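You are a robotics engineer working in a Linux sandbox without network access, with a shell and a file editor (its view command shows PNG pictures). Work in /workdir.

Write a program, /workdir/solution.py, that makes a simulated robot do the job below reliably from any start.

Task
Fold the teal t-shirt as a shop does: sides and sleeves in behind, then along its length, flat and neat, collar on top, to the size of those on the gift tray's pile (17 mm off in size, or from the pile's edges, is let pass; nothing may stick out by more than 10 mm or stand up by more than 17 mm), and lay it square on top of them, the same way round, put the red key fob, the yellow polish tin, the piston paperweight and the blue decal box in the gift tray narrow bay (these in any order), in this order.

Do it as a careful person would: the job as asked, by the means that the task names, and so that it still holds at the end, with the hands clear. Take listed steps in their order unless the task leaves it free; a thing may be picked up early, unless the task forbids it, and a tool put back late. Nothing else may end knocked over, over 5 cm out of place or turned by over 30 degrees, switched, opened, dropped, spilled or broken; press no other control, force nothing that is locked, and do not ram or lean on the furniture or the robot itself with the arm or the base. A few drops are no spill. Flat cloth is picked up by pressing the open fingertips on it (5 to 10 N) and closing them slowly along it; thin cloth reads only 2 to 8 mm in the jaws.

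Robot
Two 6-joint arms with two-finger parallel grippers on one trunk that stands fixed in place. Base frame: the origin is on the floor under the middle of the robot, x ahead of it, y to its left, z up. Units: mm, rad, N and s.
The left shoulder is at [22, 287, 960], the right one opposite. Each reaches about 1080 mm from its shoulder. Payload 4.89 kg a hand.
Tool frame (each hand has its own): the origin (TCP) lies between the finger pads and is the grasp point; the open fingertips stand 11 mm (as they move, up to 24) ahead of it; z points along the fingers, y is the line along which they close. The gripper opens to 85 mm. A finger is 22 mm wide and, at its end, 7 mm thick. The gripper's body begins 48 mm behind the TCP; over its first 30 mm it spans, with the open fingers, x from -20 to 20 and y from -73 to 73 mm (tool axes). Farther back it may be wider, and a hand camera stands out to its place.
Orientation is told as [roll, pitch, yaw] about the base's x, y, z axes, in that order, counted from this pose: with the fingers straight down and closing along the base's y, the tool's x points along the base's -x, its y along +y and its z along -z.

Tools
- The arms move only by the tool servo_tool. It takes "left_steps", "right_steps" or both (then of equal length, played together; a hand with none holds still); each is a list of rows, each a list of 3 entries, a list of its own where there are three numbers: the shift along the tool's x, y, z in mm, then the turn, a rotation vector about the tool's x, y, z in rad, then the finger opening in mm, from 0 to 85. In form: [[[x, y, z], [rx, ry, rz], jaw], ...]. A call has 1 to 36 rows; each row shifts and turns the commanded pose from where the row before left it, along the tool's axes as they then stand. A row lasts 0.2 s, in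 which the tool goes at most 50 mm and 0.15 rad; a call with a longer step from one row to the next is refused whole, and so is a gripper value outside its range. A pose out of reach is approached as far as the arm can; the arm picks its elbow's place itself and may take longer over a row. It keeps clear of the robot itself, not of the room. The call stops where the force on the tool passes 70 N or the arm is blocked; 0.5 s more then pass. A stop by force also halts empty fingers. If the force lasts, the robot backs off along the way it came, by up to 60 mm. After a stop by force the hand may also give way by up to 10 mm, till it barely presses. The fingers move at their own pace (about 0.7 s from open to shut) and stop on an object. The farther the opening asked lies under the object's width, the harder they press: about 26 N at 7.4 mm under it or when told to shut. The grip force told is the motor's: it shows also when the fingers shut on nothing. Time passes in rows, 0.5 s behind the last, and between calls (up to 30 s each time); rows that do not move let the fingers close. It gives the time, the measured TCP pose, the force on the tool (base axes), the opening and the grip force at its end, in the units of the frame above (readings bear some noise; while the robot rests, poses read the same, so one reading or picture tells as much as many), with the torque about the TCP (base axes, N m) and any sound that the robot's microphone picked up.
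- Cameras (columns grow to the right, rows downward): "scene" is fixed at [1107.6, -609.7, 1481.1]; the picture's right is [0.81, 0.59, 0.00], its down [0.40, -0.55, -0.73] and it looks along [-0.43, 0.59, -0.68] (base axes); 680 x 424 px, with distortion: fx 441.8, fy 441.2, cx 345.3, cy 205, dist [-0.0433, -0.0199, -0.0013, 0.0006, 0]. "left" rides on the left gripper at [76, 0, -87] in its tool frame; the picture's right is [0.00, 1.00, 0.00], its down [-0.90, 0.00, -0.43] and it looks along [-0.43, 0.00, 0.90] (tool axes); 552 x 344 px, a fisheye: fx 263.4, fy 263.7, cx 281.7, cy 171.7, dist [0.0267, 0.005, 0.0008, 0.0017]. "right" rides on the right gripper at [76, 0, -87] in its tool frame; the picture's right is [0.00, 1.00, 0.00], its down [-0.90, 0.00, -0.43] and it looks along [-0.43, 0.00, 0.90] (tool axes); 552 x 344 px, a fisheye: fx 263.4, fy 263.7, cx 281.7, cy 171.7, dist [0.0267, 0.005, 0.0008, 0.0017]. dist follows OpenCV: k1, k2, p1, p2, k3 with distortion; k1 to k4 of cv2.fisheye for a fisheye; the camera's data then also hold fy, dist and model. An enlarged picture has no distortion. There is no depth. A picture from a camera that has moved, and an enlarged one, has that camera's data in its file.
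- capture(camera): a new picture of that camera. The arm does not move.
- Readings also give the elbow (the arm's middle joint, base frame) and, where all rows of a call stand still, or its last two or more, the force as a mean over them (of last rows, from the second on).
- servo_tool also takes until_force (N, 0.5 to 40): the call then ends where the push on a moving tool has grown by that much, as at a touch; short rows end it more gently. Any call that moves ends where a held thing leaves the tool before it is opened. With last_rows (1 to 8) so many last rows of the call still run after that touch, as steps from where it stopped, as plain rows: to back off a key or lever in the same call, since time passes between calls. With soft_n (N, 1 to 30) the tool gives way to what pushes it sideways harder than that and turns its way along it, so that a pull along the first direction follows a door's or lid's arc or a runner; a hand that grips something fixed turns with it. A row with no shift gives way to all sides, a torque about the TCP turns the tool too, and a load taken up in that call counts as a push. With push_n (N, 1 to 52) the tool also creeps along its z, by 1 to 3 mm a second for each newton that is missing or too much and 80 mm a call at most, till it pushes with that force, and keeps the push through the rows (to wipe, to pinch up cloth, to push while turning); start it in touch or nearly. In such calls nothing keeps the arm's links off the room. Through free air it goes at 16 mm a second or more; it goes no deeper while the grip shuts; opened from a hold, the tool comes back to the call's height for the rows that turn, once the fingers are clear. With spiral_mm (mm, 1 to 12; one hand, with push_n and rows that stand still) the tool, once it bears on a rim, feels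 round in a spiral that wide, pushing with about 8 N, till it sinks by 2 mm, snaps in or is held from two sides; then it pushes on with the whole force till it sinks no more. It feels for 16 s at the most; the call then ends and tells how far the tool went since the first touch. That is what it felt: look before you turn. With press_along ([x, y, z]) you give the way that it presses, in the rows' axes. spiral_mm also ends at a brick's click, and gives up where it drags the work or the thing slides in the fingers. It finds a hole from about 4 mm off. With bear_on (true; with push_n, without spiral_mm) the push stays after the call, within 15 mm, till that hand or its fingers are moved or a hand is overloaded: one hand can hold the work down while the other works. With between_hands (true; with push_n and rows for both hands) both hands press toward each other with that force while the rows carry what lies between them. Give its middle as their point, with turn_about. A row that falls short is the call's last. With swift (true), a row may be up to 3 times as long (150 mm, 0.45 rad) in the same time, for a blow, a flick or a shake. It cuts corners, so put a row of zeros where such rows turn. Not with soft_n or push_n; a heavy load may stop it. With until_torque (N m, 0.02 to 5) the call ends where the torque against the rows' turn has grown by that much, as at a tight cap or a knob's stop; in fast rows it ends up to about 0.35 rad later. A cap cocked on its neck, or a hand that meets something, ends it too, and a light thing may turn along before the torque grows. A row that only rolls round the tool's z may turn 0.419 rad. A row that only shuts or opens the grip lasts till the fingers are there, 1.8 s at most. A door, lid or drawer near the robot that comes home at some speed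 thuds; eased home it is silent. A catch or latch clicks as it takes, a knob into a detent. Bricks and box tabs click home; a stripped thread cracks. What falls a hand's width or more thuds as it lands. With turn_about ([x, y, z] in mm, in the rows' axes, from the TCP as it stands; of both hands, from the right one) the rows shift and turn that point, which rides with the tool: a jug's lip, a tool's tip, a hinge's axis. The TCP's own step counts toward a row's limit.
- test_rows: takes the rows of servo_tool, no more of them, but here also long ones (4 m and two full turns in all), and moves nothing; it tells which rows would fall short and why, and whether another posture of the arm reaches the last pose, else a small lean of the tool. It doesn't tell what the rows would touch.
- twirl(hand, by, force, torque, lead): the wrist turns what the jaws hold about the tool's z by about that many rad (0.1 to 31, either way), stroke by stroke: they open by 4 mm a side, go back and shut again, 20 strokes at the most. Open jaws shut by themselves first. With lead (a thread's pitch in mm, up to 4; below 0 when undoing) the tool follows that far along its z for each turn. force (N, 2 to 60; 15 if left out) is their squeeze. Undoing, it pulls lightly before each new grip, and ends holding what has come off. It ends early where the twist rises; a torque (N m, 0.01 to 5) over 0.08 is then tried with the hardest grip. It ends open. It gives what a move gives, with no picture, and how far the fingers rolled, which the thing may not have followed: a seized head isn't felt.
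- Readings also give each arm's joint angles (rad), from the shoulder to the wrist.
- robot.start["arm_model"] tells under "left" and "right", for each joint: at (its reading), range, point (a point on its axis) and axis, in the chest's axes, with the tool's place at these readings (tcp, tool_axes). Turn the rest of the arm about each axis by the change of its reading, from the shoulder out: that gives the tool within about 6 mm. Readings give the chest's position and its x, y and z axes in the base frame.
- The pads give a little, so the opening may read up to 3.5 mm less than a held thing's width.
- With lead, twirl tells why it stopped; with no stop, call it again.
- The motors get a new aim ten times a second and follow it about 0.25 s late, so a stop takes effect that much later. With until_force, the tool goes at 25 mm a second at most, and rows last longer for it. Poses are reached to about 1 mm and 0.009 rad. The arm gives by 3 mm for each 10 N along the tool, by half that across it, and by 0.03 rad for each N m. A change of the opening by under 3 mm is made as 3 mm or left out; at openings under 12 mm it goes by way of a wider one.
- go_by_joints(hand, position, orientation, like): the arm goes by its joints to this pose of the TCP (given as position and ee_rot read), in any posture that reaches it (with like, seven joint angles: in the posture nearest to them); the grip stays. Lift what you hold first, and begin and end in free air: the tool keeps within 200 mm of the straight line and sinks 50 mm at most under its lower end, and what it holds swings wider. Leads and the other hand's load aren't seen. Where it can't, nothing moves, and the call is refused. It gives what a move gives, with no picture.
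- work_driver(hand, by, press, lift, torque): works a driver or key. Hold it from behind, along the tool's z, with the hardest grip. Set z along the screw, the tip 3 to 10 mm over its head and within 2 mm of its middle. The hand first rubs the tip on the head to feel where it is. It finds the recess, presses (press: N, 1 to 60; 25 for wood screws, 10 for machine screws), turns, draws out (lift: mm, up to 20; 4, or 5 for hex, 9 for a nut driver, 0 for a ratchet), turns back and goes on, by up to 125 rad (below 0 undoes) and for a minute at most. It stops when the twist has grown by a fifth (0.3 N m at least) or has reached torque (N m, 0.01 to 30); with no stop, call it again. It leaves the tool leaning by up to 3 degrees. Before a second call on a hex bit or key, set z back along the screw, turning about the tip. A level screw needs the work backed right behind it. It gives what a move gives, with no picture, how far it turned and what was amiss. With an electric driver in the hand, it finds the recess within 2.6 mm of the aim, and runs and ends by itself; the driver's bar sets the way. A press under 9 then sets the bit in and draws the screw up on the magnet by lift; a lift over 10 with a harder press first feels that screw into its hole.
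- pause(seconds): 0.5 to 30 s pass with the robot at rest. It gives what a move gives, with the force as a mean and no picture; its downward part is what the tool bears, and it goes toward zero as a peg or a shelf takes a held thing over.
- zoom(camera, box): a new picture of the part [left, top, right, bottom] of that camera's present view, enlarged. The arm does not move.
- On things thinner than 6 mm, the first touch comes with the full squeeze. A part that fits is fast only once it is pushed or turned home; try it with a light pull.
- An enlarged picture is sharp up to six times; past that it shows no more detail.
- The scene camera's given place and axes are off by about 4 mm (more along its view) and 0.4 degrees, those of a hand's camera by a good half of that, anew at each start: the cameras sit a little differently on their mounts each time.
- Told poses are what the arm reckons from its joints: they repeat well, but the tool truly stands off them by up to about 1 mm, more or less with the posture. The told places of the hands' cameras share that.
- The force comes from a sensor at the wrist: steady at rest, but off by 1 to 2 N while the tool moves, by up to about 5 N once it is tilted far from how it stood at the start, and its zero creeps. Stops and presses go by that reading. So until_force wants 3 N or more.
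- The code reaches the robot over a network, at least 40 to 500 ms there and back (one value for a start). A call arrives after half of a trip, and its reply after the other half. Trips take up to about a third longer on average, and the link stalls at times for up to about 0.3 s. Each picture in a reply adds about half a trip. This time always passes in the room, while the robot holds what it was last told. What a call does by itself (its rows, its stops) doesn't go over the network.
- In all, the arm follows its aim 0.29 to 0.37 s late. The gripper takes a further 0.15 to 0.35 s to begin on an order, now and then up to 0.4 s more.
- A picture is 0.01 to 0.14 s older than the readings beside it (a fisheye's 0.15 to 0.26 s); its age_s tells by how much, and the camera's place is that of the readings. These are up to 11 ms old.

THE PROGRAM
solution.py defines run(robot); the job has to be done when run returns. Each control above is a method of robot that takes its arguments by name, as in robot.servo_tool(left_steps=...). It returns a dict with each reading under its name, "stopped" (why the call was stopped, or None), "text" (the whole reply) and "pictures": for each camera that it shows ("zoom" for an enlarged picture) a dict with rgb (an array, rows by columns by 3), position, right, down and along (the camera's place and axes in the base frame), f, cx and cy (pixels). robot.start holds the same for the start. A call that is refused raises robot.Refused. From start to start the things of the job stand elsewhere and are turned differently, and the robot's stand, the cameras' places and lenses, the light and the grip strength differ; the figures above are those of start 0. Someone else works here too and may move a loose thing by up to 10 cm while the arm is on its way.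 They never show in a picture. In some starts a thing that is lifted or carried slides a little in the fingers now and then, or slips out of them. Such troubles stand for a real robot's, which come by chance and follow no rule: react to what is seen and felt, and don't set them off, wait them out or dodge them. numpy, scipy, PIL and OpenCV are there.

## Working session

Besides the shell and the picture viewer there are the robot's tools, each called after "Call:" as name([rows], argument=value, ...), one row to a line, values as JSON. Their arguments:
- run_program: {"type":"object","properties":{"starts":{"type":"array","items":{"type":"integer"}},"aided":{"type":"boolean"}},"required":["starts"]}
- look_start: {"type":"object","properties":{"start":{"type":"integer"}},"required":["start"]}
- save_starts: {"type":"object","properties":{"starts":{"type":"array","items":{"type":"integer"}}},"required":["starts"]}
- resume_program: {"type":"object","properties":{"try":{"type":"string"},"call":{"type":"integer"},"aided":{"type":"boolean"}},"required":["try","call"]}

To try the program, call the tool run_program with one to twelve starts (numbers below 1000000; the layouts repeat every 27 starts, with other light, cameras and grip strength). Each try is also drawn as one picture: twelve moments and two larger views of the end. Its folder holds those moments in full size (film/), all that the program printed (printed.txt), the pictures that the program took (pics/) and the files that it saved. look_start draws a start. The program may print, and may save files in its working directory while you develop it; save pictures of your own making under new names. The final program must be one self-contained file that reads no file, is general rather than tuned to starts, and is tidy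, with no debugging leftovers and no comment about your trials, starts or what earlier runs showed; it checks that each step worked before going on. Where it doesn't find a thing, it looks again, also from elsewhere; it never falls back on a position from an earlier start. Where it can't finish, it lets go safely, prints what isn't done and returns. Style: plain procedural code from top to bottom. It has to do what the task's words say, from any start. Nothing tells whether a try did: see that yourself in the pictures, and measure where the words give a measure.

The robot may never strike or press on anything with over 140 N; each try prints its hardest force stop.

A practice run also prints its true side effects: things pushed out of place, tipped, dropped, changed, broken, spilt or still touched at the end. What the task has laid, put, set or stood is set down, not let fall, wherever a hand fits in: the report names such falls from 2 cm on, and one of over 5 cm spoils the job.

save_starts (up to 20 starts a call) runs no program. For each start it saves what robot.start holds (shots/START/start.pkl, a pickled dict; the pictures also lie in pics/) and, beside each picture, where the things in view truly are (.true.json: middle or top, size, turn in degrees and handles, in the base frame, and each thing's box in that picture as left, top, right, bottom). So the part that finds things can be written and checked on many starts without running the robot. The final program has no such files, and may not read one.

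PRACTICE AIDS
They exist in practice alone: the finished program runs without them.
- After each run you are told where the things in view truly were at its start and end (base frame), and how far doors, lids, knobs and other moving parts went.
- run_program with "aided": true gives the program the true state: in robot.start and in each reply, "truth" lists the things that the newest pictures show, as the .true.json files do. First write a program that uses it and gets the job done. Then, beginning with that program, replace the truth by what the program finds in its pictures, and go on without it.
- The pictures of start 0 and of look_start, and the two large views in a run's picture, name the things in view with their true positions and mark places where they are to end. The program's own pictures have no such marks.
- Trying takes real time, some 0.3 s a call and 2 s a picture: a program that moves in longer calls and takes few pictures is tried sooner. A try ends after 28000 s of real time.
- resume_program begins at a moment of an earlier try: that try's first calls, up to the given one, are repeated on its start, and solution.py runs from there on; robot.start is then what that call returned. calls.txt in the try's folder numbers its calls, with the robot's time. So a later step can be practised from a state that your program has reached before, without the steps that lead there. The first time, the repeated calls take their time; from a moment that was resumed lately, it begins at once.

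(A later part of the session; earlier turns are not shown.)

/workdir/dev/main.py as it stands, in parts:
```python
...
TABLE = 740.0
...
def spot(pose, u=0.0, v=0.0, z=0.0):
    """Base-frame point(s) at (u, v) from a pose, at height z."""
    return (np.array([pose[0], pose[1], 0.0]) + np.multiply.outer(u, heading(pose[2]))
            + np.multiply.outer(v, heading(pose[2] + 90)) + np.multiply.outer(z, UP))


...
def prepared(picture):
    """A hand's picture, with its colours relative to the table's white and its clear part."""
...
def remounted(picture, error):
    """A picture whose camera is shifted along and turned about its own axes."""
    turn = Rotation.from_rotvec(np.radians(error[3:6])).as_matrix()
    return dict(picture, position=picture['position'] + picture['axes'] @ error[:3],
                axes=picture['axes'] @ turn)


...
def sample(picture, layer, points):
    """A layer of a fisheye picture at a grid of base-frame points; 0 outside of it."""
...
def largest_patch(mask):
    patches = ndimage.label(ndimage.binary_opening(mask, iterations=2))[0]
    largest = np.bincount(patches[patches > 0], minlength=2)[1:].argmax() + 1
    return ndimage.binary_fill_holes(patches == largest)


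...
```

```bash
cd /workdir/dev; sed -n 700,1010p main.py; echo ------; cat body_h.py; echo -----; cat var.sh; echo ----; cat mkres2.py; echo ---; cat peek.py; echo ---; cat wrap.py; cat mk2.sh
```

```text
    move_surely({'left': (spot(crease, -40, 130, TABLE + 190), *grips['left'][1:]),
                 'right': (spot(crease, -80, -170, TABLE + 190), *grips['right'][1:])})
    pinch(grips, 14)
    carry_cloth(dict(crease_grips(shifted(crease, -2, -2), TABLE + 48, 3, 0.3), step=14),
                dict(crease_grips(shifted(crease, -15, -15), TABLE + 135, 15, 1), step=20),
                dict(crease_grips(shifted(crease, -40, -40), TABLE + 265, 30, 1), step=25),
                {'rows': 2})

    def over_pile(u, height, pitch, twist, **pace):
        return dict(crease_grips(shifted(pile, u), PILE_TOP + height, pitch, twist), **pace)

    start = lay_start(pile)
    carry_cloth(over_pile(start, HANGING + 28, 60, 1, step=32), {'rows': 8})
    carry_cloth(over_pile(start, HANGING + 6, 60, 1, rows=2),
                over_pile(LAY_FROM - 100, HANGING - 86, 57, 1, step=16),
                over_pile(LAY_TO + 30, 28, 52, 0.2, step=16),
                over_pile(LAY_TO, 12, 50, 0, step=10))
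    ahead = heading(pile[2])
    loose = ahead * 6 + UP * 7
    move_surely(nudged(loose, jaw=30), {'rows': 2},
                nudged(loose - ahead * 48 + UP * 28, rows=4),
                nudged(loose - ahead * 80 + UP * 150, step=40),
                {'left': left_aside(),
                 'right': (spot(pile, -70, 0, TABLE + 160), hand_axes(174, -38), 70)})


def pat_flat(pile):
    """Press the air out of the folded shirt, from its crease to its collar."""
    axes = hand_axes(174, -38)
    stops = []
    for u, v, height in ((-100, -36, 5), (-100, 36, 5), (-70, 20, 9), (-70, -20, 9), (-35, -30, 9),
                         (-35, 30, 9), (0, 15, 9), (0, -15, 9), (35, -30, 9), (35, 30, 9),
                         (62, 22, 8), (62, -22, 8)):
        above = {'right': tips_at(spot(pile, u, v, PILE_TOP + 47), axes, 70)}
        down = {'right': tips_at(spot(pile, u, v, PILE_TOP + height), axes, 70), 'rows': 3}
        if min(spare_reach(above), spare_reach(down)) > 12:
            stops += [above, down, {}, above, {}]
    move_surely(*stops)


def see_folded(pile):
    """The (u, v) on the pile of every point that the folded shirt covers."""
    picture = look('right', spot(pile, -55, 2, TABLE + 245), hand_axes(174, -32))
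    cloth, u, v = cloth_from_above(picture, pile, 155, 140, PILE_TOP + 16)
    return u[cloth], v[cloth]


def push_sides_in(pile, edges, deepest):
    """Push both sides of the folded shirt in, twice as far as they stand out: they spring back."""
    forward = Rotation.from_euler('ZY', [pile[2], -45], degrees=True).as_matrix()

    def beside(u, halves, height, step):
        return dict({hand: tips_at(spot(pile, u, (half + 11) * SIDE[hand], PILE_TOP + height),
                                   forward @ hand_axes(-90 * SIDE[hand], 6), 0)
                     for hand, half in zip(HANDS, halves)}, step=step)

    apart = np.max(list(edges.values()), axis=0) + 14
    stops = [{'left': (spot(pile, -120, 230, TABLE + 200), hand_axes(-70, 10), 0),
              'right': (spot(pile, -50, -130, TABLE + 190), hand_axes(130, -10), 0)},
             beside(min(edges), apart, 90, 48)]
    for u, halves in edges.items():
        inward = np.clip(2 * (PILE_HALF[1] - 3) - halves, deepest, PILE_HALF[1] - 3)
        stops += [beside(u, apart, 7, 25), beside(u, inward, 7, 8), {}, beside(u, apart, 7, 16)]
    move_surely(*stops, beside(20, apart, 120, 48), {'left': left_aside()})


def square_up(pile):
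    """Bring the folded shirt's sides flush with the pile, and say so if it still does not fit."""
    u, v = see_folded(pile)
    for allowed, deepest in ((3, 81), (6, 76), (8, 72)):
        edges = {at: np.array([np.max(SIDE[hand] * v[np.abs(u - at) < 20], initial=0)
                               for hand in HANDS]) for at in (-60, -25, 10, 45, 80)}
        edges = {at: halves for at, halves in edges.items() if halves.max() > PILE_HALF[1] - 2}
        if np.abs(v).max() <= PILE_HALF[1] + allowed or not edges:
            break
        push_sides_in(pile, edges, deepest)
        u, v = see_folded(pile)
    beyond = np.array([[-u.min(), -v.min()], [u.max(), v.max()]]) - PILE_HALF
    off = max(np.abs(beyond).max(), np.abs(beyond.sum(axis=0)).max())
    if off > 17:
        print(f'Not quite done: the folded t-shirt is {off:.0f} mm off the edges of the pile.')


def do_shirt(shirt, tray, edge):
    """Fold the shirt onto the pile; a tray that is too far off is drawn near and put back."""
    shirt = bring_in_reach(shirt, tray, edge)
    crease = fold_sides(shirt, tray, edge)
    tray, pile = see_tray(tray)
    home = tray
    if lay_start(pile) < LAY_FROM - 6:
        shift = np.zeros(3)
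        while lay_start(pile + shift) < LAY_FROM:
            shift += 3 * heading(tray[2] + 165)
        tray, pile = see_tray(slide_tray(tray, shift))
    fold_onto_pile(see_strip(crease), pile)
    pat_flat(pile)
    square_up(pile)
    for _ in range(3):
        if np.linalg.norm(tray[:2] - home[:2]) > 8:
            tray, _ = find_tray(slide_tray(tray, spot(home) - spot(tray)))
    return tray


# ---------------------------------------------------------------- the small things

def edge_of(pose, outline):
    return spot(pose, *rim(outline)[0].T)


def bay_of(tray):
    return shifted(tray, BAY_FROM_TRAY)


def in_bay(thing, tray):
    u, v = local(bay_of(tray), thing['edge'])
    return np.abs(u).max() < BAY_HALF[0] + 2 and np.abs(v).max() < BAY_HALF[1] + 2


def see_thing(picture, name, near, tray):
    """A small thing's pose, outline and height, and how far the sight of it is to be trusted."""
    _, outline, _, high = LOOKS[name]
    pose, match = match_thing(picture, name, near, 240)
    flat = match > least_match(name)
    if not flat:
        pose, outline, match = find_fallen(picture, name, near, 220, tray)
        if match <= 0:
            return None
    bulk = oblong(*FOB_WITH_RING_HALF) if flat and name == 'red key fob' else outline
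    return {'pose': pose, 'edge': edge_of(pose, outline), 'bulk': edge_of(pose, bulk),
            'round': len(outline) > 4, 'flat': flat, 'high': high if flat else TUMBLED_HEIGHT,
            'trust': match + flat - np.linalg.norm(pose[:2] - near[:2]) / 1000}


def survey(tray):
    """The pose of the tray, and the small things, each from the view that shows it best."""
    tray, picture = find_tray(tray)
    things = {}
    for view in (None, (-110, -270), (-20, -290), (-150, -170), (-110, -450), (-110, 230)):
        if view:
            picture = look('right', spot(tray, *view, TABLE + 270), hand_axes())
        for name in SMALL_THINGS:
            thing = see_thing(picture, name, np.array([*aim['right'][0][:2], 0]), tray)
            if thing and (name not in things or thing['trust'] > things[name]['trust']):
                things[name] = thing
        if view and sum(thing['flat'] for thing in things.values()) == len(SMALL_THINGS):
            break
    return tray, things


def free_slot(size, others, tray):
    """The leftmost pose in the bay with room for a thing and the fingers beside it; that room."""
    taken = [(BAY_HALF[1], np.inf), (-np.inf, -BAY_HALF[1])]
    for other in others:
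        u, v = local(bay_of(tray), other['bulk'])
        if np.abs(u).min() < BAY_HALF[0]:
            spare = 5 * (other['high'] > WALL)
            taken.append((v.min() - spare, v.max() + spare))
    places = np.arange(BAY_HALF[1], -BAY_HALF[1], -1)
    gaps = np.min([np.maximum(low - places, places - high) for low, high in taken], axis=0)
    halves = size / 2 + (0, FINGER)
    slots = []
    for turn, (along, across) in ((0, halves), (90, halves[::-1])):
        room = np.minimum(gaps - across, min(BAY_HALF[0] - along, 6))
        slots.append((shifted(bay_of(tray), 0, places[room.argmax()], turn), room.max()))
    return max(slots, key=lambda slot: slot[1])


def plan_grip(thing, others, tray):
    """The best way to take a thing to the bay; the fingers close across the grip's bearing."""
    walls = np.vstack([edge_of(tray, oblong(*TRAY_HALF)), edge_of(bay_of(tray), oblong(*BAY_HALF))])
    under = walls[[cv2.pointPolygonTest(np.float32(thing['edge'][:, :2]), point, True) > 1
                   for point in walls[:, :2].tolist()]]
    obstacles = np.vstack([walls, *(other['bulk'] for other in others)])
    plans = []
    for turn in range(-180, 181, 15 if thing['round'] else 90):
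        grip = shifted(thing['pose'], turn=turn)
        size = np.ptp(local(grip, thing['bulk']), axis=1)
        u, v = local(grip, obstacles)
        room = min(np.min(np.abs(v[np.abs(u) < 14]), initial=100) - size[1] / 2 - FINGER, 14)
        if len(under):
            room = 14 - np.ptp(local(grip, under)[0])
        slot, slot_room = free_slot(size, others, tray)
        if slot[2] - tray[2] > 45 and grip[2] < tray[2]:
            slot[2] -= 180
        for tilt in (0, 12, -12, 24, -24):
            spare = min(spare_reach({'right': (spot(at, z=TABLE + 70), hand_axes(at[2], tilt))})
                        for at in (grip, slot))
            if spare > 15 and abs(grip[2]) < 140:
                worth = room + slot_room - abs(tilt) / 4 - abs(grip[2]) / 60 - size[1] / 4
                plans.append({'grip': grip, 'slot': slot, 'tilt': tilt, 'width': size[1],
                              'room': room, 'worth': worth})
    if not plans:
        raise Trouble('a thing lies out of reach')
    plan = max(plans, key=lambda plan: plan['worth'])
    plan['flat'] = thing['flat'] and not len(under)
    plan['tips'] = WALL + 2 if len(under) else max(5, thing['high'] - 20) if thing['flat'] else 9
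    return plan


def holds_thing():
    return reading('right', 'finger_force') > 8 and reading('right', 'finger_gap') > 12


def let_go(jaw):
    move(nudged(0, ['right'], jaw=min(OPEN, jaw), rows=2))
    move_surely(nudged(UP * 60, ['right'], step=20))


def pick_up(down, axes, plan):
    """Grip a thing where it lies; tells whether the fingers hold it."""
    jaw = min(OPEN, plan['width'] + 2 * np.clip(plan['room'] - 3, 4, 11) + 14 * (not plan['flat']))
    clear = TUMBLED_HEIGHT - plan['tips']
    move_surely({'right': (down + UP * (clear + 40), axes, jaw)}, {'right': (down + UP * clear,)})
    if feel_down('right', clear, 6):
        move_surely(nudged(UP * 2, ['right']))
    move(nudged(0, ['right'], jaw=11))
    if not holds_thing():
        let_go(jaw)
    return holds_thing()


def carry_and_lower(way, floor):
    """Carry the held thing along a way, and lower it; tells how far above floor the hand stops."""
    move(*way, {})
    if holds_thing():
        feel_down('right', aim['right'][0][2] - floor + 15)
    return aim['right'][0][2] - floor


def stow(thing, others, tray):
    """Take a thing low and round the pile to the bay; it is put back if it lands on something."""
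    plan = plan_grip(thing, others, tray)
    grip, slot = plan['grip'], plan['slot']
    axes, turned = hand_axes(grip[2], plan['tilt']), hand_axes(slot[2], plan['tilt'])
    down = tips_at(spot(grip, z=TABLE + plan['tips']), axes, plan['width'])[0]
    if not pick_up(down, axes, plan):
        return
    width = reading('right', 'finger_gap')
    u, v = local(tray, down)
    passed = [other['high'] + 4 * in_bay(other, tray) for other in others
              if local(tray, other['edge'])[1].min() < max(v, local(tray, spot(slot))[1])]
    z = aim['right'][0][2] + max([WALL + 4, *passed]) + (9 if plan['flat'] else 20)
    start, end = (tips_at(spot(at), held, width)[0] for at, held in ((grip, axes), (slot, turned)))
    way = [{'right': (np.array([*start[:2], z]), axes), 'step': 18},
           {'right': (np.array([*end[:2], z]), turned), 'step': 36}]
    if u > BAY_FROM_TRAY:
        way.insert(1, {'right': (spot(tray, BAY_FROM_TRAY, v, z), turned), 'step': 36})
    too_high = carry_and_lower(way, down[2] + BAY_FLOOR - TABLE) > 10
    if too_high and plan['flat'] and holds_thing():
        carry_and_lower(way[::-1], down[2])
    let_go(width + 10)


def do_small_things(tray):
    """Stow the things, the tallest first, and look at all of them afresh after each."""
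    tries = dict.fromkeys(SMALL_THINGS, 0)
    while True:
        tray, things = survey(tray)
        state['to do'] = [name for name in SMALL_THINGS
                          if name not in things or not in_bay(things[name], tray)]
        if not state['to do']:
            return
        name = min(state['to do'], key=lambda name: tries[name] // 4)
        if tries[name] >= 8:
            raise Trouble('not to be found, or not to be got into the bay')
        tries[name] += 1 if name in things else 2
        if name in things:
            stow(things.pop(name), list(things.values()), tray)


# ---------------------------------------------------------------- the job

def withdraw():
    """Set down whatever is still held, and take the hands clear."""
    holding = [hand for hand in HANDS if reading(hand, 'finger_force') > 3]
    if holding:
        lowest = min(aim[hand][0][2] for hand in holding)
        move(nudged(UP * (TABLE + 20 - lowest), holding, step=8), until_force=5)
        move({hand: (None, None, min(OPEN, reading(hand, 'finger_gap') + 14)) for hand in holding})
    move({hand: (aim[hand][0] + UP * max(0, TABLE + 200 - aim[hand][0][2]),) for hand in HANDS})
    move({hand: (np.array([560, 350 * SIDE[hand], TABLE + 300]), hand_axes(), OPEN)
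          for hand in HANDS})


def run(robot):
    state.update({'robot': robot, 'reply': robot.start, 'to do': ['t-shirt', *SMALL_THINGS]})
    for hand in HANDS:
        aim_where_it_is(hand, OPEN)
        mount_error[hand] = np.zeros(6)
    try:
        move_surely({'left': (np.array([720, 380, TABLE + 340]), hand_axes(), OPEN),
                     'right': (np.array([740, -110, TABLE + 300]), hand_axes(), OPEN)})
        places = [(740, -110, TABLE + 300), (680, 20, TABLE + 380), (700, -260, TABLE + 380)]
        tray, _ = search('right', 'gift tray', (860, -80, 0), 260, 30, places)
        calibrate('right', 'gift tray', tray)
        shirt, _ = see_shirt((650, 380, 0), 260)
        calibrate('left', 't-shirt', shirt)
        shirt, picture = see_shirt(shirt, 130)
        tray = do_shirt(shirt, tray, table_edge(picture, shirt))
        state['to do'].remove('t-shirt')
        do_small_things(tray)
    except (Trouble, robot.Refused) as why:
        print(f'Not done: {", ".join(state["to do"])} ({why}).')
    try:
        withdraw()
    except robot.Refused as why:
        print(f'The hands could not be taken clear ({why}).')
------
def skyline(pile, out):
    axes = hand_axes(pile[2], 60)
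    move_surely({'right': (spot(pile, -150, 0, TABLE + 190), hand_axes(pile[2] + 60, 20), OPEN)}, {'right': (spot(pile, -150, 0, TABLE + 150), axes, OPEN)})
    p = look('right', spot(pile, -150, 0, TABLE + 85), axes)
    move_surely(nudged(UP * 90, ['right']))
    v, z = np.meshgrid(np.arange(130, -131, -1), np.arange(TABLE + 110, TABLE + 10, -1))
    pts = spot(pile, 60 + 0 * v, v, z)
    teal = largest_patch(sample(p, evidence(p, 'teal'), pts) > 0)
    tops = np.where(teal, z, 0).max(axis=0)
    print('sky', tops.max(), 'at', v[0, tops.argmax()], 'cam', np.round(p['position'][2]), tops[30:-30:20], 'true', top_z())
    out.append(np.ascontiguousarray(p['rgb'][::-1, ::-1][:, 104:448])); im = sample(p, np.asarray(p['rgb']), pts); out.append(np.pad(im, ((80, 81), (0, 0), (0, 0))))
    return tops.max(), v[0, tops.argmax()]
def body(tray, pile, crease):
    out = []
    def top():
        move_surely({'right': (spot(pile, -70, 0, TABLE + 200), hand_axes(90, 0), 70)})
        u, v = see_folded(pile); print('   v', v.min(), v.max(), 'u', u.min(), u.max(), 'top', top_z()); snap(pile, out)
    h, at = skyline(pile, out)
    move_surely({'right': (spot(pile, -70, 0, TABLE + 200), hand_axes(90, 0), 70)}, {'right': (spot(pile, -70, 0, TABLE + 160), hand_axes(174, -38), 70)})
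    axes = hand_axes(174, -38); stops = []
    for u in (20, 50, 75, 95):
        above = {'right': tips_at(spot(pile, u, at, PILE_TOP + 62), axes, 24)}
        down = {'right': tips_at(spot(pile, u, at, PILE_TOP + 8), axes, 24), 'rows': 3}
        print(u, round(min(spare_reach(above), spare_reach(down))), end='; ')
        if min(spare_reach(above), spare_reach(down)) > 12: stops += [above, down, {}, above, {}]
    move_surely(*stops); top(); skyline(pile, out); save(out)
-----
#!/bin/bash
cd /workdir/dev; python3 mkres2.py $1 035; echo "VAR = $2" >> res.py; ./mk2.sh wrap.py res.py
----
import sys
D={}
for r in sys.argv[2:]: D.update(eval(open(f'D{r}.txt').read()))
open('res.py','w').write(f'\n_D = {D!r}\n'+'''
_k = int(os.getcwd().split('start')[-1].split('_')[0]); _E = _D[_k]
def top_z():
    state['robot'].capture(camera='scene'); return _T['teal t-shirt']['top_z']
def snap(pile, out, z=PILE_TOP + 70, half=75):
    s = state['scene']; d = spot(pile, 20, 0, z) - s['position']; w = d @ s['along']
    c = np.array([s['f'] * (d @ s['right']) / w + s['cx'], s['f'] * (d @ s['down']) / w + s['cy']])
    r = 190 * s['f'] / w
    out.append(state['robot'].zoom(camera='scene', box=[int(max(0, c[0] - r)), int(max(0, c[1] - r)), int(c[0] + r), int(c[1] + r)])['pictures']['zoom']['rgb'])
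def save(out, name='seq.png'):
    cv2.imwrite(name, np.hstack([cv2.resize(np.asarray(i), (300, 300), interpolation=cv2.INTER_AREA) for i in out])[..., ::-1])
def _run(robot):
    state.update({'robot': robot, 'reply': robot.start, 'to do': []})
    for hand in HANDS:
        aim_where_it_is(hand, 0 if reading(hand, 'finger_gap') < 15 else OPEN); mount_error[hand] = np.array(_E['mount'][hand]); log('calib', hand, _E['mount'][hand])
    state['scene'] = robot.capture(camera='scene')['pictures']['scene']
    log('see_tray', [_E['tray'], _E['pile']], 'call', 0)
    body(np.array(_E['tray']), np.array(_E['pile']), np.array(_E['crease']))
'''+open(sys.argv[1]).read())
---
import pickle
def run(robot):
    r = robot.capture(camera='scene')
    t = r.get('truth') or []
    for th in (t['things'] if isinstance(t, dict) else t):
        if 'shirt' in th['name']: print(th)
---


# ================================================================ DEV LOGGING
import os, time, traceback
_LOG = open('log.txt', 'w')
def _r(x):
    if isinstance(x, dict): return {k: _r(v) for k, v in x.items() if k not in ('edge', 'bulk', 'round', 'high', 'worth', 'trust')} if 'rgb' not in x else 'pic'
    if isinstance(x, (list, tuple)): return [_r(v) for v in x][:6]
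    if isinstance(x, np.ndarray): return np.round(x.astype(float), 1).tolist() if x.size < 8 else '.'
    if isinstance(x, np.bool_): return bool(x)
    if isinstance(x, (float, np.floating)): return round(float(x), 2)
    return x
def log(*a): print(round(state['reply']['t']), *map(_r, a), file=_LOG, flush=True)
_T = {}
class _Spy:
    def __init__(s, robot): s.robot = robot; s.start = robot.start; s.Refused = robot.Refused; s.n = 0; s.pics = {'left': 0, 'right': 0, 'scene': 0, 'zoom': 0}
    def __getattr__(s, name):
        def call(**k):
            r = getattr(s.robot, name)(**k); s.n += 1
            t = r.get('truth') or []
            for th in (t['things'] if isinstance(t, dict) else t): _T[th['name']] = th
            if name == 'capture': s.pics[k['camera']] += 1; log('  pic', k['camera'], s.pics[k['camera']], 'call', s.n)
            if r['stopped'] and 'as much as was asked' not in r['stopped']: log('STOP', s.n, r['stopped'][:160])
            if 'ound' in r['text'].replace('round', '').replace('found', ''): log('SOUND', r['text'][-200:])
            return r
        return call
_move = move
def move(*a, **k):
    r = _move(*a, **k)
    if r and 'short' in r: log('STOP short', state['reply']['text'].replace('\n', ' ')[:900])
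    return r
def _truth_pose(name):
    if name == 't-shirt' and 'teal t-shirt' in _T:
        c = np.array(_T['teal t-shirt']['own_corners'])[:, :2]; o = (c[0] + c[1]) / 2; u = (c[2] + c[3]) / 2 - o
        return np.array([*o, np.degrees(np.arctan2(u[1], u[0]))])
    if name in ('gift tray', 'pile') and 'gift tray narrow bay' in _T:
        b = _T['gift tray narrow bay']; return shifted((*b['top'][:2], (b['yaw'] + 180) % 180 - 90), 155 if name != 'pile' else 198)
    if name in _T: return np.array([*_T[name]['centre'][:2], (_T[name]['yaw'] + 180) % 180 - 90])
def _wrap(name, after):
    inner = globals()[name]
    def outer(*a, **k):
        r = inner(*a, **k); after(r, *a); return r
    globals()[name] = outer
def _found(r, picture, name, *a):
    t = _truth_pose(name)
    if r[1] > least_match(name) - .12 and (name not in SMALL_THINGS or t is None or np.linalg.norm((r[0] - t)[:2]) > 6.5) or name not in SMALL_THINGS: log('find', name[:6], r[0], round(float(r[1]), 2), 'err', None if t is None else r[0] - t)
_wrap('find_coloured', _found); _wrap('find_grey', _found)
_wrap('calibrate', lambda r, hand, *a: log('calib', hand, np.round(mount_error[hand], 2).tolist()))
_wrap('feel_down', lambda r, hand, *a: log('feel', hand, r, reading(hand, 'position'), reading(hand, 'contact_force')))
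_wrap('holds_cloth', lambda r: log('gaps', [reading(h, 'finger_gap') for h in HANDS], 'call', state['robot'].n))
def _shirt(tag):
    def after(r, *a): log(tag, r, 'call', state['robot'].n, {k: v for k, v in _T.get('teal t-shirt', {}).items() if k in ('top_z', 'own_corners', 'neck', 'corners')})
    return after
_wrap('see_strip', _shirt('see_strip')); _wrap('see_folded', lambda r, *a: _shirt('check_shirt')(None))
for _n in ('table_edge', 'bring_in_reach', 'fold_sides', 'see_tray', 'slide_tray', 'fold_onto_pile', 'pat_flat', 'survey', 'plan_grip', 'pick_up', 'carry_and_lower'):
    _wrap(_n, lambda r, *a, n=_n: log(n, r, 'call', state['robot'].n, 'gap', reading('right', 'finger_gap')))
def _cloth(r, picture, pose, hl, hw, z):
    cloth, u, v = r
    log('cloth u', u[cloth].min(), u[cloth].max(), 'v', v[cloth].min(), v[cloth].max(), 'widths', *[int(w) for w in cloth.sum(axis=1)[np.linspace(*np.flatnonzero(cloth.any(axis=1))[[12, -35]], 8).astype(int)]])
_wrap('cloth_from_above', _cloth)
_run = run
def run(robot):
    spy = _Spy(robot)
    try: _run(spy)
    except Exception: log(traceback.format_exc()); raise
    log('END')
    if robot.start.get('truth'):
        spy.capture(camera='scene'); log({k: {a: b for a, b in v.items() if a not in ('name', 'box', 'size')} for k, v in _T.items()})
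#!/bin/bash
cd /workdir/dev; cat main.py "$@" > ../solution.py; python3 -m py_compile ../solution.py; rm -rf ../__pycache__
```

```bash
cd /workdir; ls; ls runs 2>/dev/null | tail -20; d=$(ls -d */*05[34]* 2>/dev/null); echo $d; for x in $d; do ls $x $x/pics; cat $x/printed.txt; done; cat dev/lib.py | head -60; cat dev/stack.py
```

```text
dev
pics
runs
shots
solution.py
start0
038_start4029
039_start4026
040_start4026
040_start4029
040_start4033
040_start4037
041_start4037
042_start4033
043_start4037
044_start4033
045_start4037
046_start4033
047_start4037
048_start4033
049_start4037
050_start4033
051_start4026
052_start4029
053_start4037
054_start4033
runs/053_start4037 runs/054_start4033
runs/053_start4037:
calls.txt
film
film.png
log.txt
pics
printed.txt
seq.png
solution.py

runs/053_start4037/pics:
081_right.json
081_right.png
082_scene.json
082_scene.png
085_right.json
085_right.png
088_scene.json
088_scene.png
094_right.json
094_right.png
095_scene.json
095_scene.png
096_zoom.json
096_zoom.png
099_right.json
099_right.png
101_scene.json
101_scene.png
102_scene.json
102_scene.png
sky 794.0 at 106 cam 803.0 [794. 784. 786. 781. 775. 763. 764. 769. 775. 782. 775.] true 816.0
20 46; 50 22; 75 2; 95 -14;    v -94 103 u -112 117 top 813.0
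sky 788.0 at 109 cam 803.0 [788. 782. 784. 782. 783. 764. 763. 769. 776. 782. 781.] true 813.0
runs/054_start4033:
calls.txt
film
film.png
log.txt
pics
printed.txt
seq.png
solution.py

runs/054_start4033/pics:
090_right.json
090_right.png
091_scene.json
091_scene.png
094_right.json
094_right.png
096_scene.json
096_scene.png
102_right.json
102_right.png
103_scene.json
103_scene.png
104_zoom.json
104_zoom.png
107_right.json
107_right.png
109_scene.json
109_scene.png
110_scene.json
110_scene.png
sky 808.0 at 99 cam 806.0 [807. 805. 780. 780. 776. 758. 761. 769. 774. 777. 782.] true 810.0
20 118; 50 91; 75 69; 95 51;    v -88 97 u -114 116 top 799.0
sky 784.0 at -127 cam 806.0 [775. 778. 780. 781. 775. 762. 762. 769. 775. 779. 782.] true 799.0
import numpy as np, cv2, pickle, time
from scipy.spatial.transform import Rotation as Rot
DOWN=np.diag([-1.0,1.0,-1.0])
TABLE=740.0
S={}
class Short(Exception): pass
def rot_of(rpy): return Rot.from_euler('xyz',rpy).as_matrix()@DOWN
def ori(yaw=0.0,tilt=0.0,roll=0.0):
    """yaw about z (deg), tilt: fingers lean toward the yaw direction"""
    return Rot.from_euler('ZYX',[yaw,-tilt,roll],degrees=True).as_matrix()@DOWN
def init(robot):
    S['robot']=robot; S['r']=robot.start
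    for h in('left','right'):
        S[h]=[np.array(robot.start[h+'_position'],float),rot_of(robot.start[h+'_ee_rot']),min(85.0,round(robot.start[h+'_finger_gap']))]
        if robot.start[h+'_finger_force']>5: S[h][2]=0
def sync(h):
    r=S['r']; S[h][0]=np.array(r[h+'_position'],float); S[h][1]=rot_of(r[h+'_ee_rot'])
def show(tag,hs=('left',)):
    r=S['r']
    for h in hs:
        log(tag,h,'t',r['t'],'p',r[h+'_position'],'cmd',np.round(S[h][0],1).tolist(),'F',r[h+'_contact_force'],'gap',r[h+'_finger_gap'],r[h+'_finger_force'],'stop',r['stopped'])
def rows_of(h,poses):
    p,R,j=S[h]; rows=[]
    for q,Q,k in poses:
        rows.append([(R.T@(q-p)).tolist(),Rot.from_matrix(R.T@Q).as_rotvec().tolist(),float(k)]); p,R=q,Q
    return rows
def seg(a,p=None,R=None,jaw=None,step=40,n=None):
    p0,R0,j0=a
    p=p0 if p is None else np.array(p,float); R=R0 if R is None else R; jaw=j0 if jaw is None else jaw
    rv=Rot.from_matrix(R0.T@R).as_rotvec()
    if n is None: n=max(1,int(np.ceil(np.linalg.norm(p-p0)/step)),int(np.ceil(np.linalg.norm(rv)/0.14)))
    return [[p0+(p-p0)*i/n,R0@Rot.from_rotvec(rv*i/n).as_matrix(),j0+(jaw-j0)*i/n] for i in range(1,n+1)]
def play(paths,tol=8,**kw):
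    n=max(len(v) for v in paths.values())
    paths={h:list(v)+[v[-1]]*(n-len(v)) for h,v in paths.items()}
    for i in range(0,n,36):
        args={h+'_steps':rows_of(h,v[i:i+36]) for h,v in paths.items()}
        S['r']=r=S['robot'].servo_tool(**args,**kw)
        for h,v in paths.items(): S[h]=list(v[i:i+36][-1])
        off={h:round(float(np.linalg.norm(np.array(r[h+'_position'])-S[h][0])),1) for h in paths}
        if not r['stopped'] and max(off.values())>tol and not kw.get('push_n'):
            log('SHORT',off,r['text'].split('chest axes')[-1][60:])
            for h in paths: sync(h)
            if S.get('strict',True): raise Short()
        if r['stopped']:
            if 'as much as was asked' not in r['stopped']: log('STOP',r['stopped'][:140])
            for h in paths: sync(h)
            break
    return S['r']
def go(h,p=None,R=None,jaw=None,step=40,n=None,**kw):
    return play({h:seg(S[h],p,R,jaw,step,n)},**kw)
def via(h,pts,step=30,**kw):
    path=[]; a=S[h]
    for w in pts:
        if not isinstance(w,dict): w=dict(p=w)
        w=dict(dict(step=step),**w)
        path+=seg(a,**w); a=path[-1]
    return play({h:path},**kw)
def snap(cam='scene'):
    return S['robot'].capture(camera=cam)['pictures'][cam]
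import sys,glob,cv2,numpy as np
ims=[cv2.imread(glob.glob(f'../runs/{r}_start*')[0]+'/seq.png') for r in sys.argv[1:]]; w=max(i.shape[1] for i in ims)
cv2.imwrite('o.png',np.vstack([np.pad(i,((0,0),(0,w-i.shape[1]),(0,0))) for i in ims]))
```

```bash
cd /workdir/dev; cat runs.txt 2>/dev/null; cat ../runs/053_start4037/pics/085_right.json; python3 - <<'E'
import cv2,numpy as np
ims=[cv2.imread(f'../runs/{a}') for a in ('053_start4037/pics/085_right.png','053_start4037/pics/099_right.png','054_start4033/pics/094_right.png','054_start4033/pics/107_right.png')]
cv2.imwrite('o.png',np.vstack([np.hstack([cv2.resize(i[:200,130:430],None,fx=2.5,fy=2.5,interpolation=cv2.INTER_CUBIC) for i in ims[k:k+2]]) for k in (0,2)]))
E
```

```text
{"position": [634.6, -18.6, 802.7], "right": [0.063, 0.998, -0.0025], "down": [0.0794, -0.0026, 0.9968], "along": [0.9948, -0.063, -0.0794], "f": 263.4, "cx": 281.7, "cy": 171.7, "fy": 263.7, "dist": [0.0267, 0.005, 0.0008, 0.0017], "model": "fisheye", "age_s": 0.165}
```

View /workdir/dev/o.png

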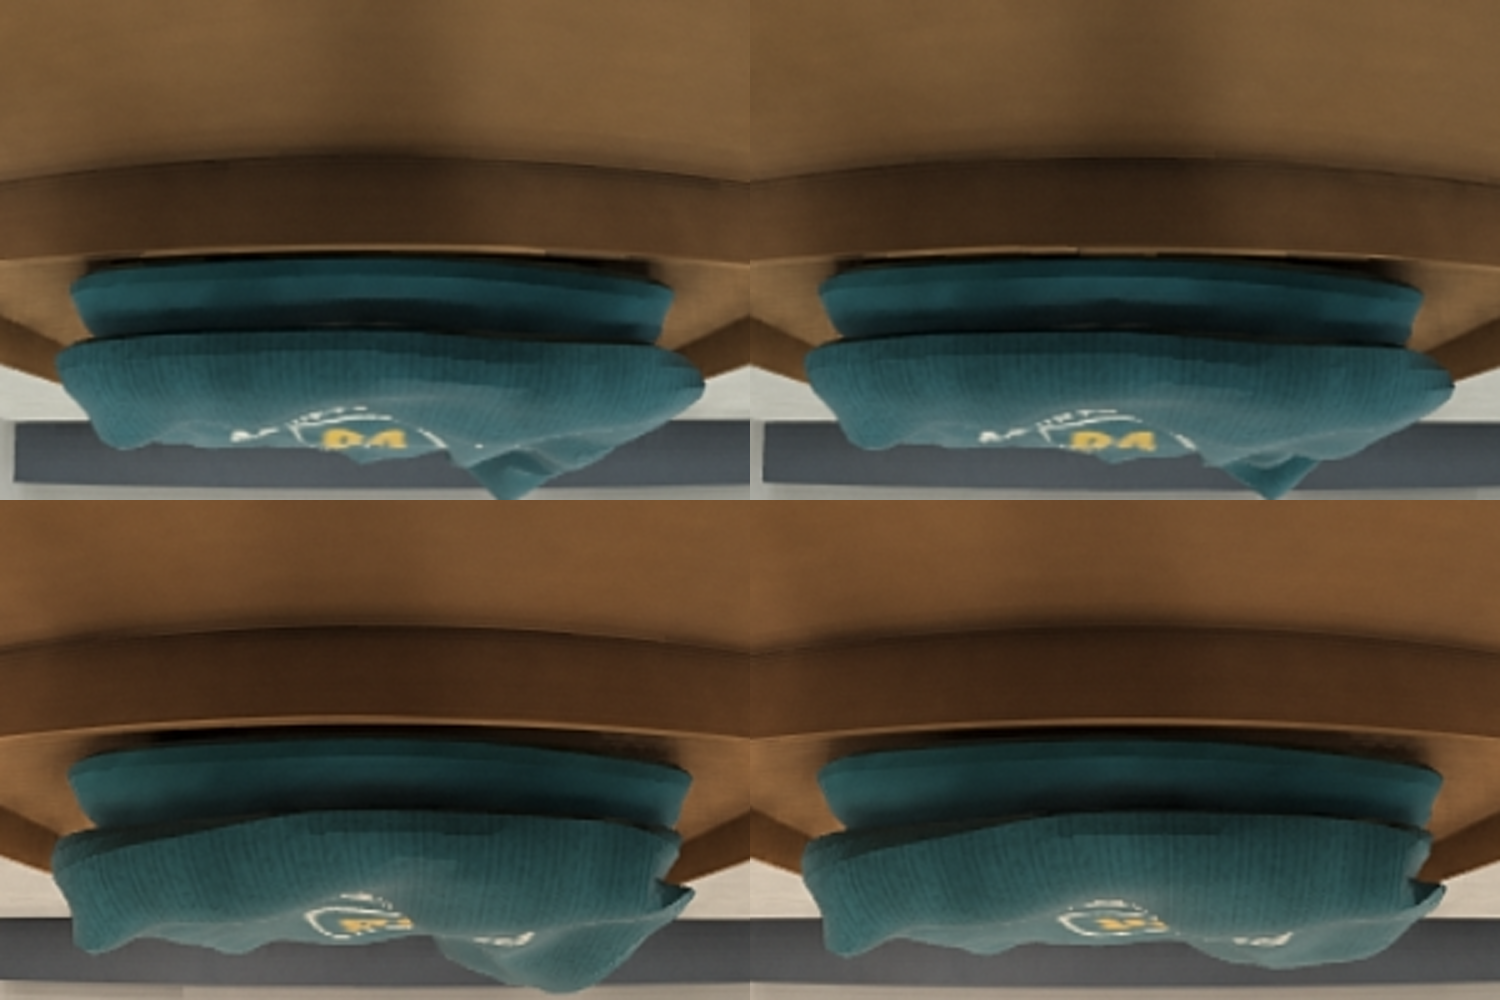

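```bash
cd /workdir/dev; cat > sk.py <<'E'
import sys, json, cv2, numpy as np, glob
src=open('main.py').read(); exec(src)
import re
def load(p):
    d=json.load(open(p[:-4]+'.json')); d={k:(np.array(v) if isinstance(v,list) else v) for k,v in d.items()}
    d['rgb']=cv2.imread(p)[...,::-1].copy(); return prepared(d)
D=eval(open('D035.txt').read())
out=[]
for a in ('053_start4037/pics/085_right.png','053_start4037/pics/099_right.png','054_start4033/pics/094_right.png','054_start4033/pics/107_right.png'):
    k=int(a[9:13]); p=remounted(load('../runs/'+a),np.array(D[k]['mount']['right'])); pile=np.array(D[k]['pile'])
    v,z=np.meshgrid(np.arange(130,-131,-1),np.arange(TABLE+110,TABLE+10,-1))
    pts=spot(pile,0*v,v,z)
    r,g,b=cv2.split(p['colour'])
    s=sample(p,(g-r)/(g+0.03),pts); c=sample(p,p['clear'],pts)
    print(a,'white',np.round(np.median((p['rgb']/np.maximum(p['colour'],1e-3)).reshape(-1,3),axis=0)),'cam',p['position'].round(1), 'rail',s[55:60,:10].mean().round(2),'wall',s[10:20,100:150].mean().round(2))
    for th in (.1,.15,.2):
        teal=largest_patch((s>th)); tops=np.where(teal,z,0).max(axis=0); print('  ',th,tops.max(),v[0,tops.argmax()],tops[30:-30:15])
    out.append(np.hstack([sample(p,p['rgb'],pts)[...,::-1],cv2.applyColorMap(np.uint8(np.clip(s*500,0,255)),cv2.COLORMAP_JET),np.uint8(c*255)[...,None].repeat(3,2)]))
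cv2.imwrite('o.png',cv2.resize(np.vstack(out),None,fx=2,fy=2))
E
python3 sk.py; for r in 0{2,3}?; do :; done; grep -h check_shirt ../runs/0[23]*/log.txt 2>/dev/null | grep -o "'top_z': [0-9.]*" | awk '{print int($2)}' | sort -n | uniq -c | tr '\n' ';'
```

```text
053_start4037/pics/085_right.png white [181. 180. 170.] cam [631.5 -16.6 803.2] rail 0.09 wall 0.0
   0.1 812.0 56 [794. 801. 805. 812. 804. 793. 795. 797. 782. 791. 791. 792. 790. 790.]
   0.15 811.0 57 [792. 799. 804. 811. 802. 784. 781. 772. 776. 789. 783. 790. 788. 788.]
   0.2 811.0 55 [790. 797. 803. 811. 800. 783. 781. 771. 773. 778. 782. 788. 787. 787.]
053_start4037/pics/099_right.png white [173. 172. 163.] cam [631.6 -16.4 802.8] rail 0.09 wall 0.0
   0.1 810.0 63 [793. 796. 806. 807. 799. 793. 781. 783. 782. 790. 791. 791. 789. 790.]
   0.15 809.0 63 [790. 794. 805. 806. 798. 791. 781. 783. 775. 788. 783. 789. 788. 789.]
   0.2 809.0 62 [788. 792. 804. 806. 796. 783. 780. 771. 773. 778. 782. 788. 786. 787.]
054_start4033/pics/094_right.png white [191. 177. 160.] cam [ 633.2 -152.7  806.1] rail 0.08 wall 0.0
   0.1 810.0 78 [801. 808. 810. 807. 804. 796. 788. 791. 791. 790. 793. 795. 792. 789.]
   0.15 809.0 80 [799. 807. 809. 806. 802. 793. 778. 769. 775. 789. 792. 793. 790. 788.]
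   0.2 808.0 81 [798. 806. 808. 804. 800. 786. 778. 768. 773. 787. 790. 791. 789. 785.]
054_start4033/pics/107_right.png white [194. 180. 163.] cam [ 633.5 -152.4  805.6] rail 0.08 wall 0.0
   0.1 801.0 65 [796. 799. 800. 801. 798. 793. 789. 791. 791. 790. 793. 795. 791. 789.]
   0.15 799.0 69 [794. 797. 798. 799. 797. 790. 778. 771. 788. 789. 792. 793. 790. 787.]
   0.2 797.0 77 [793. 796. 797. 795. 786. 786. 777. 770. 772. 787. 789. 790. 788. 785.]
      1 791;      4 793;      9 794;     19 795;     11 796;     18 797;      4 798;      7 799;      5 800;
```

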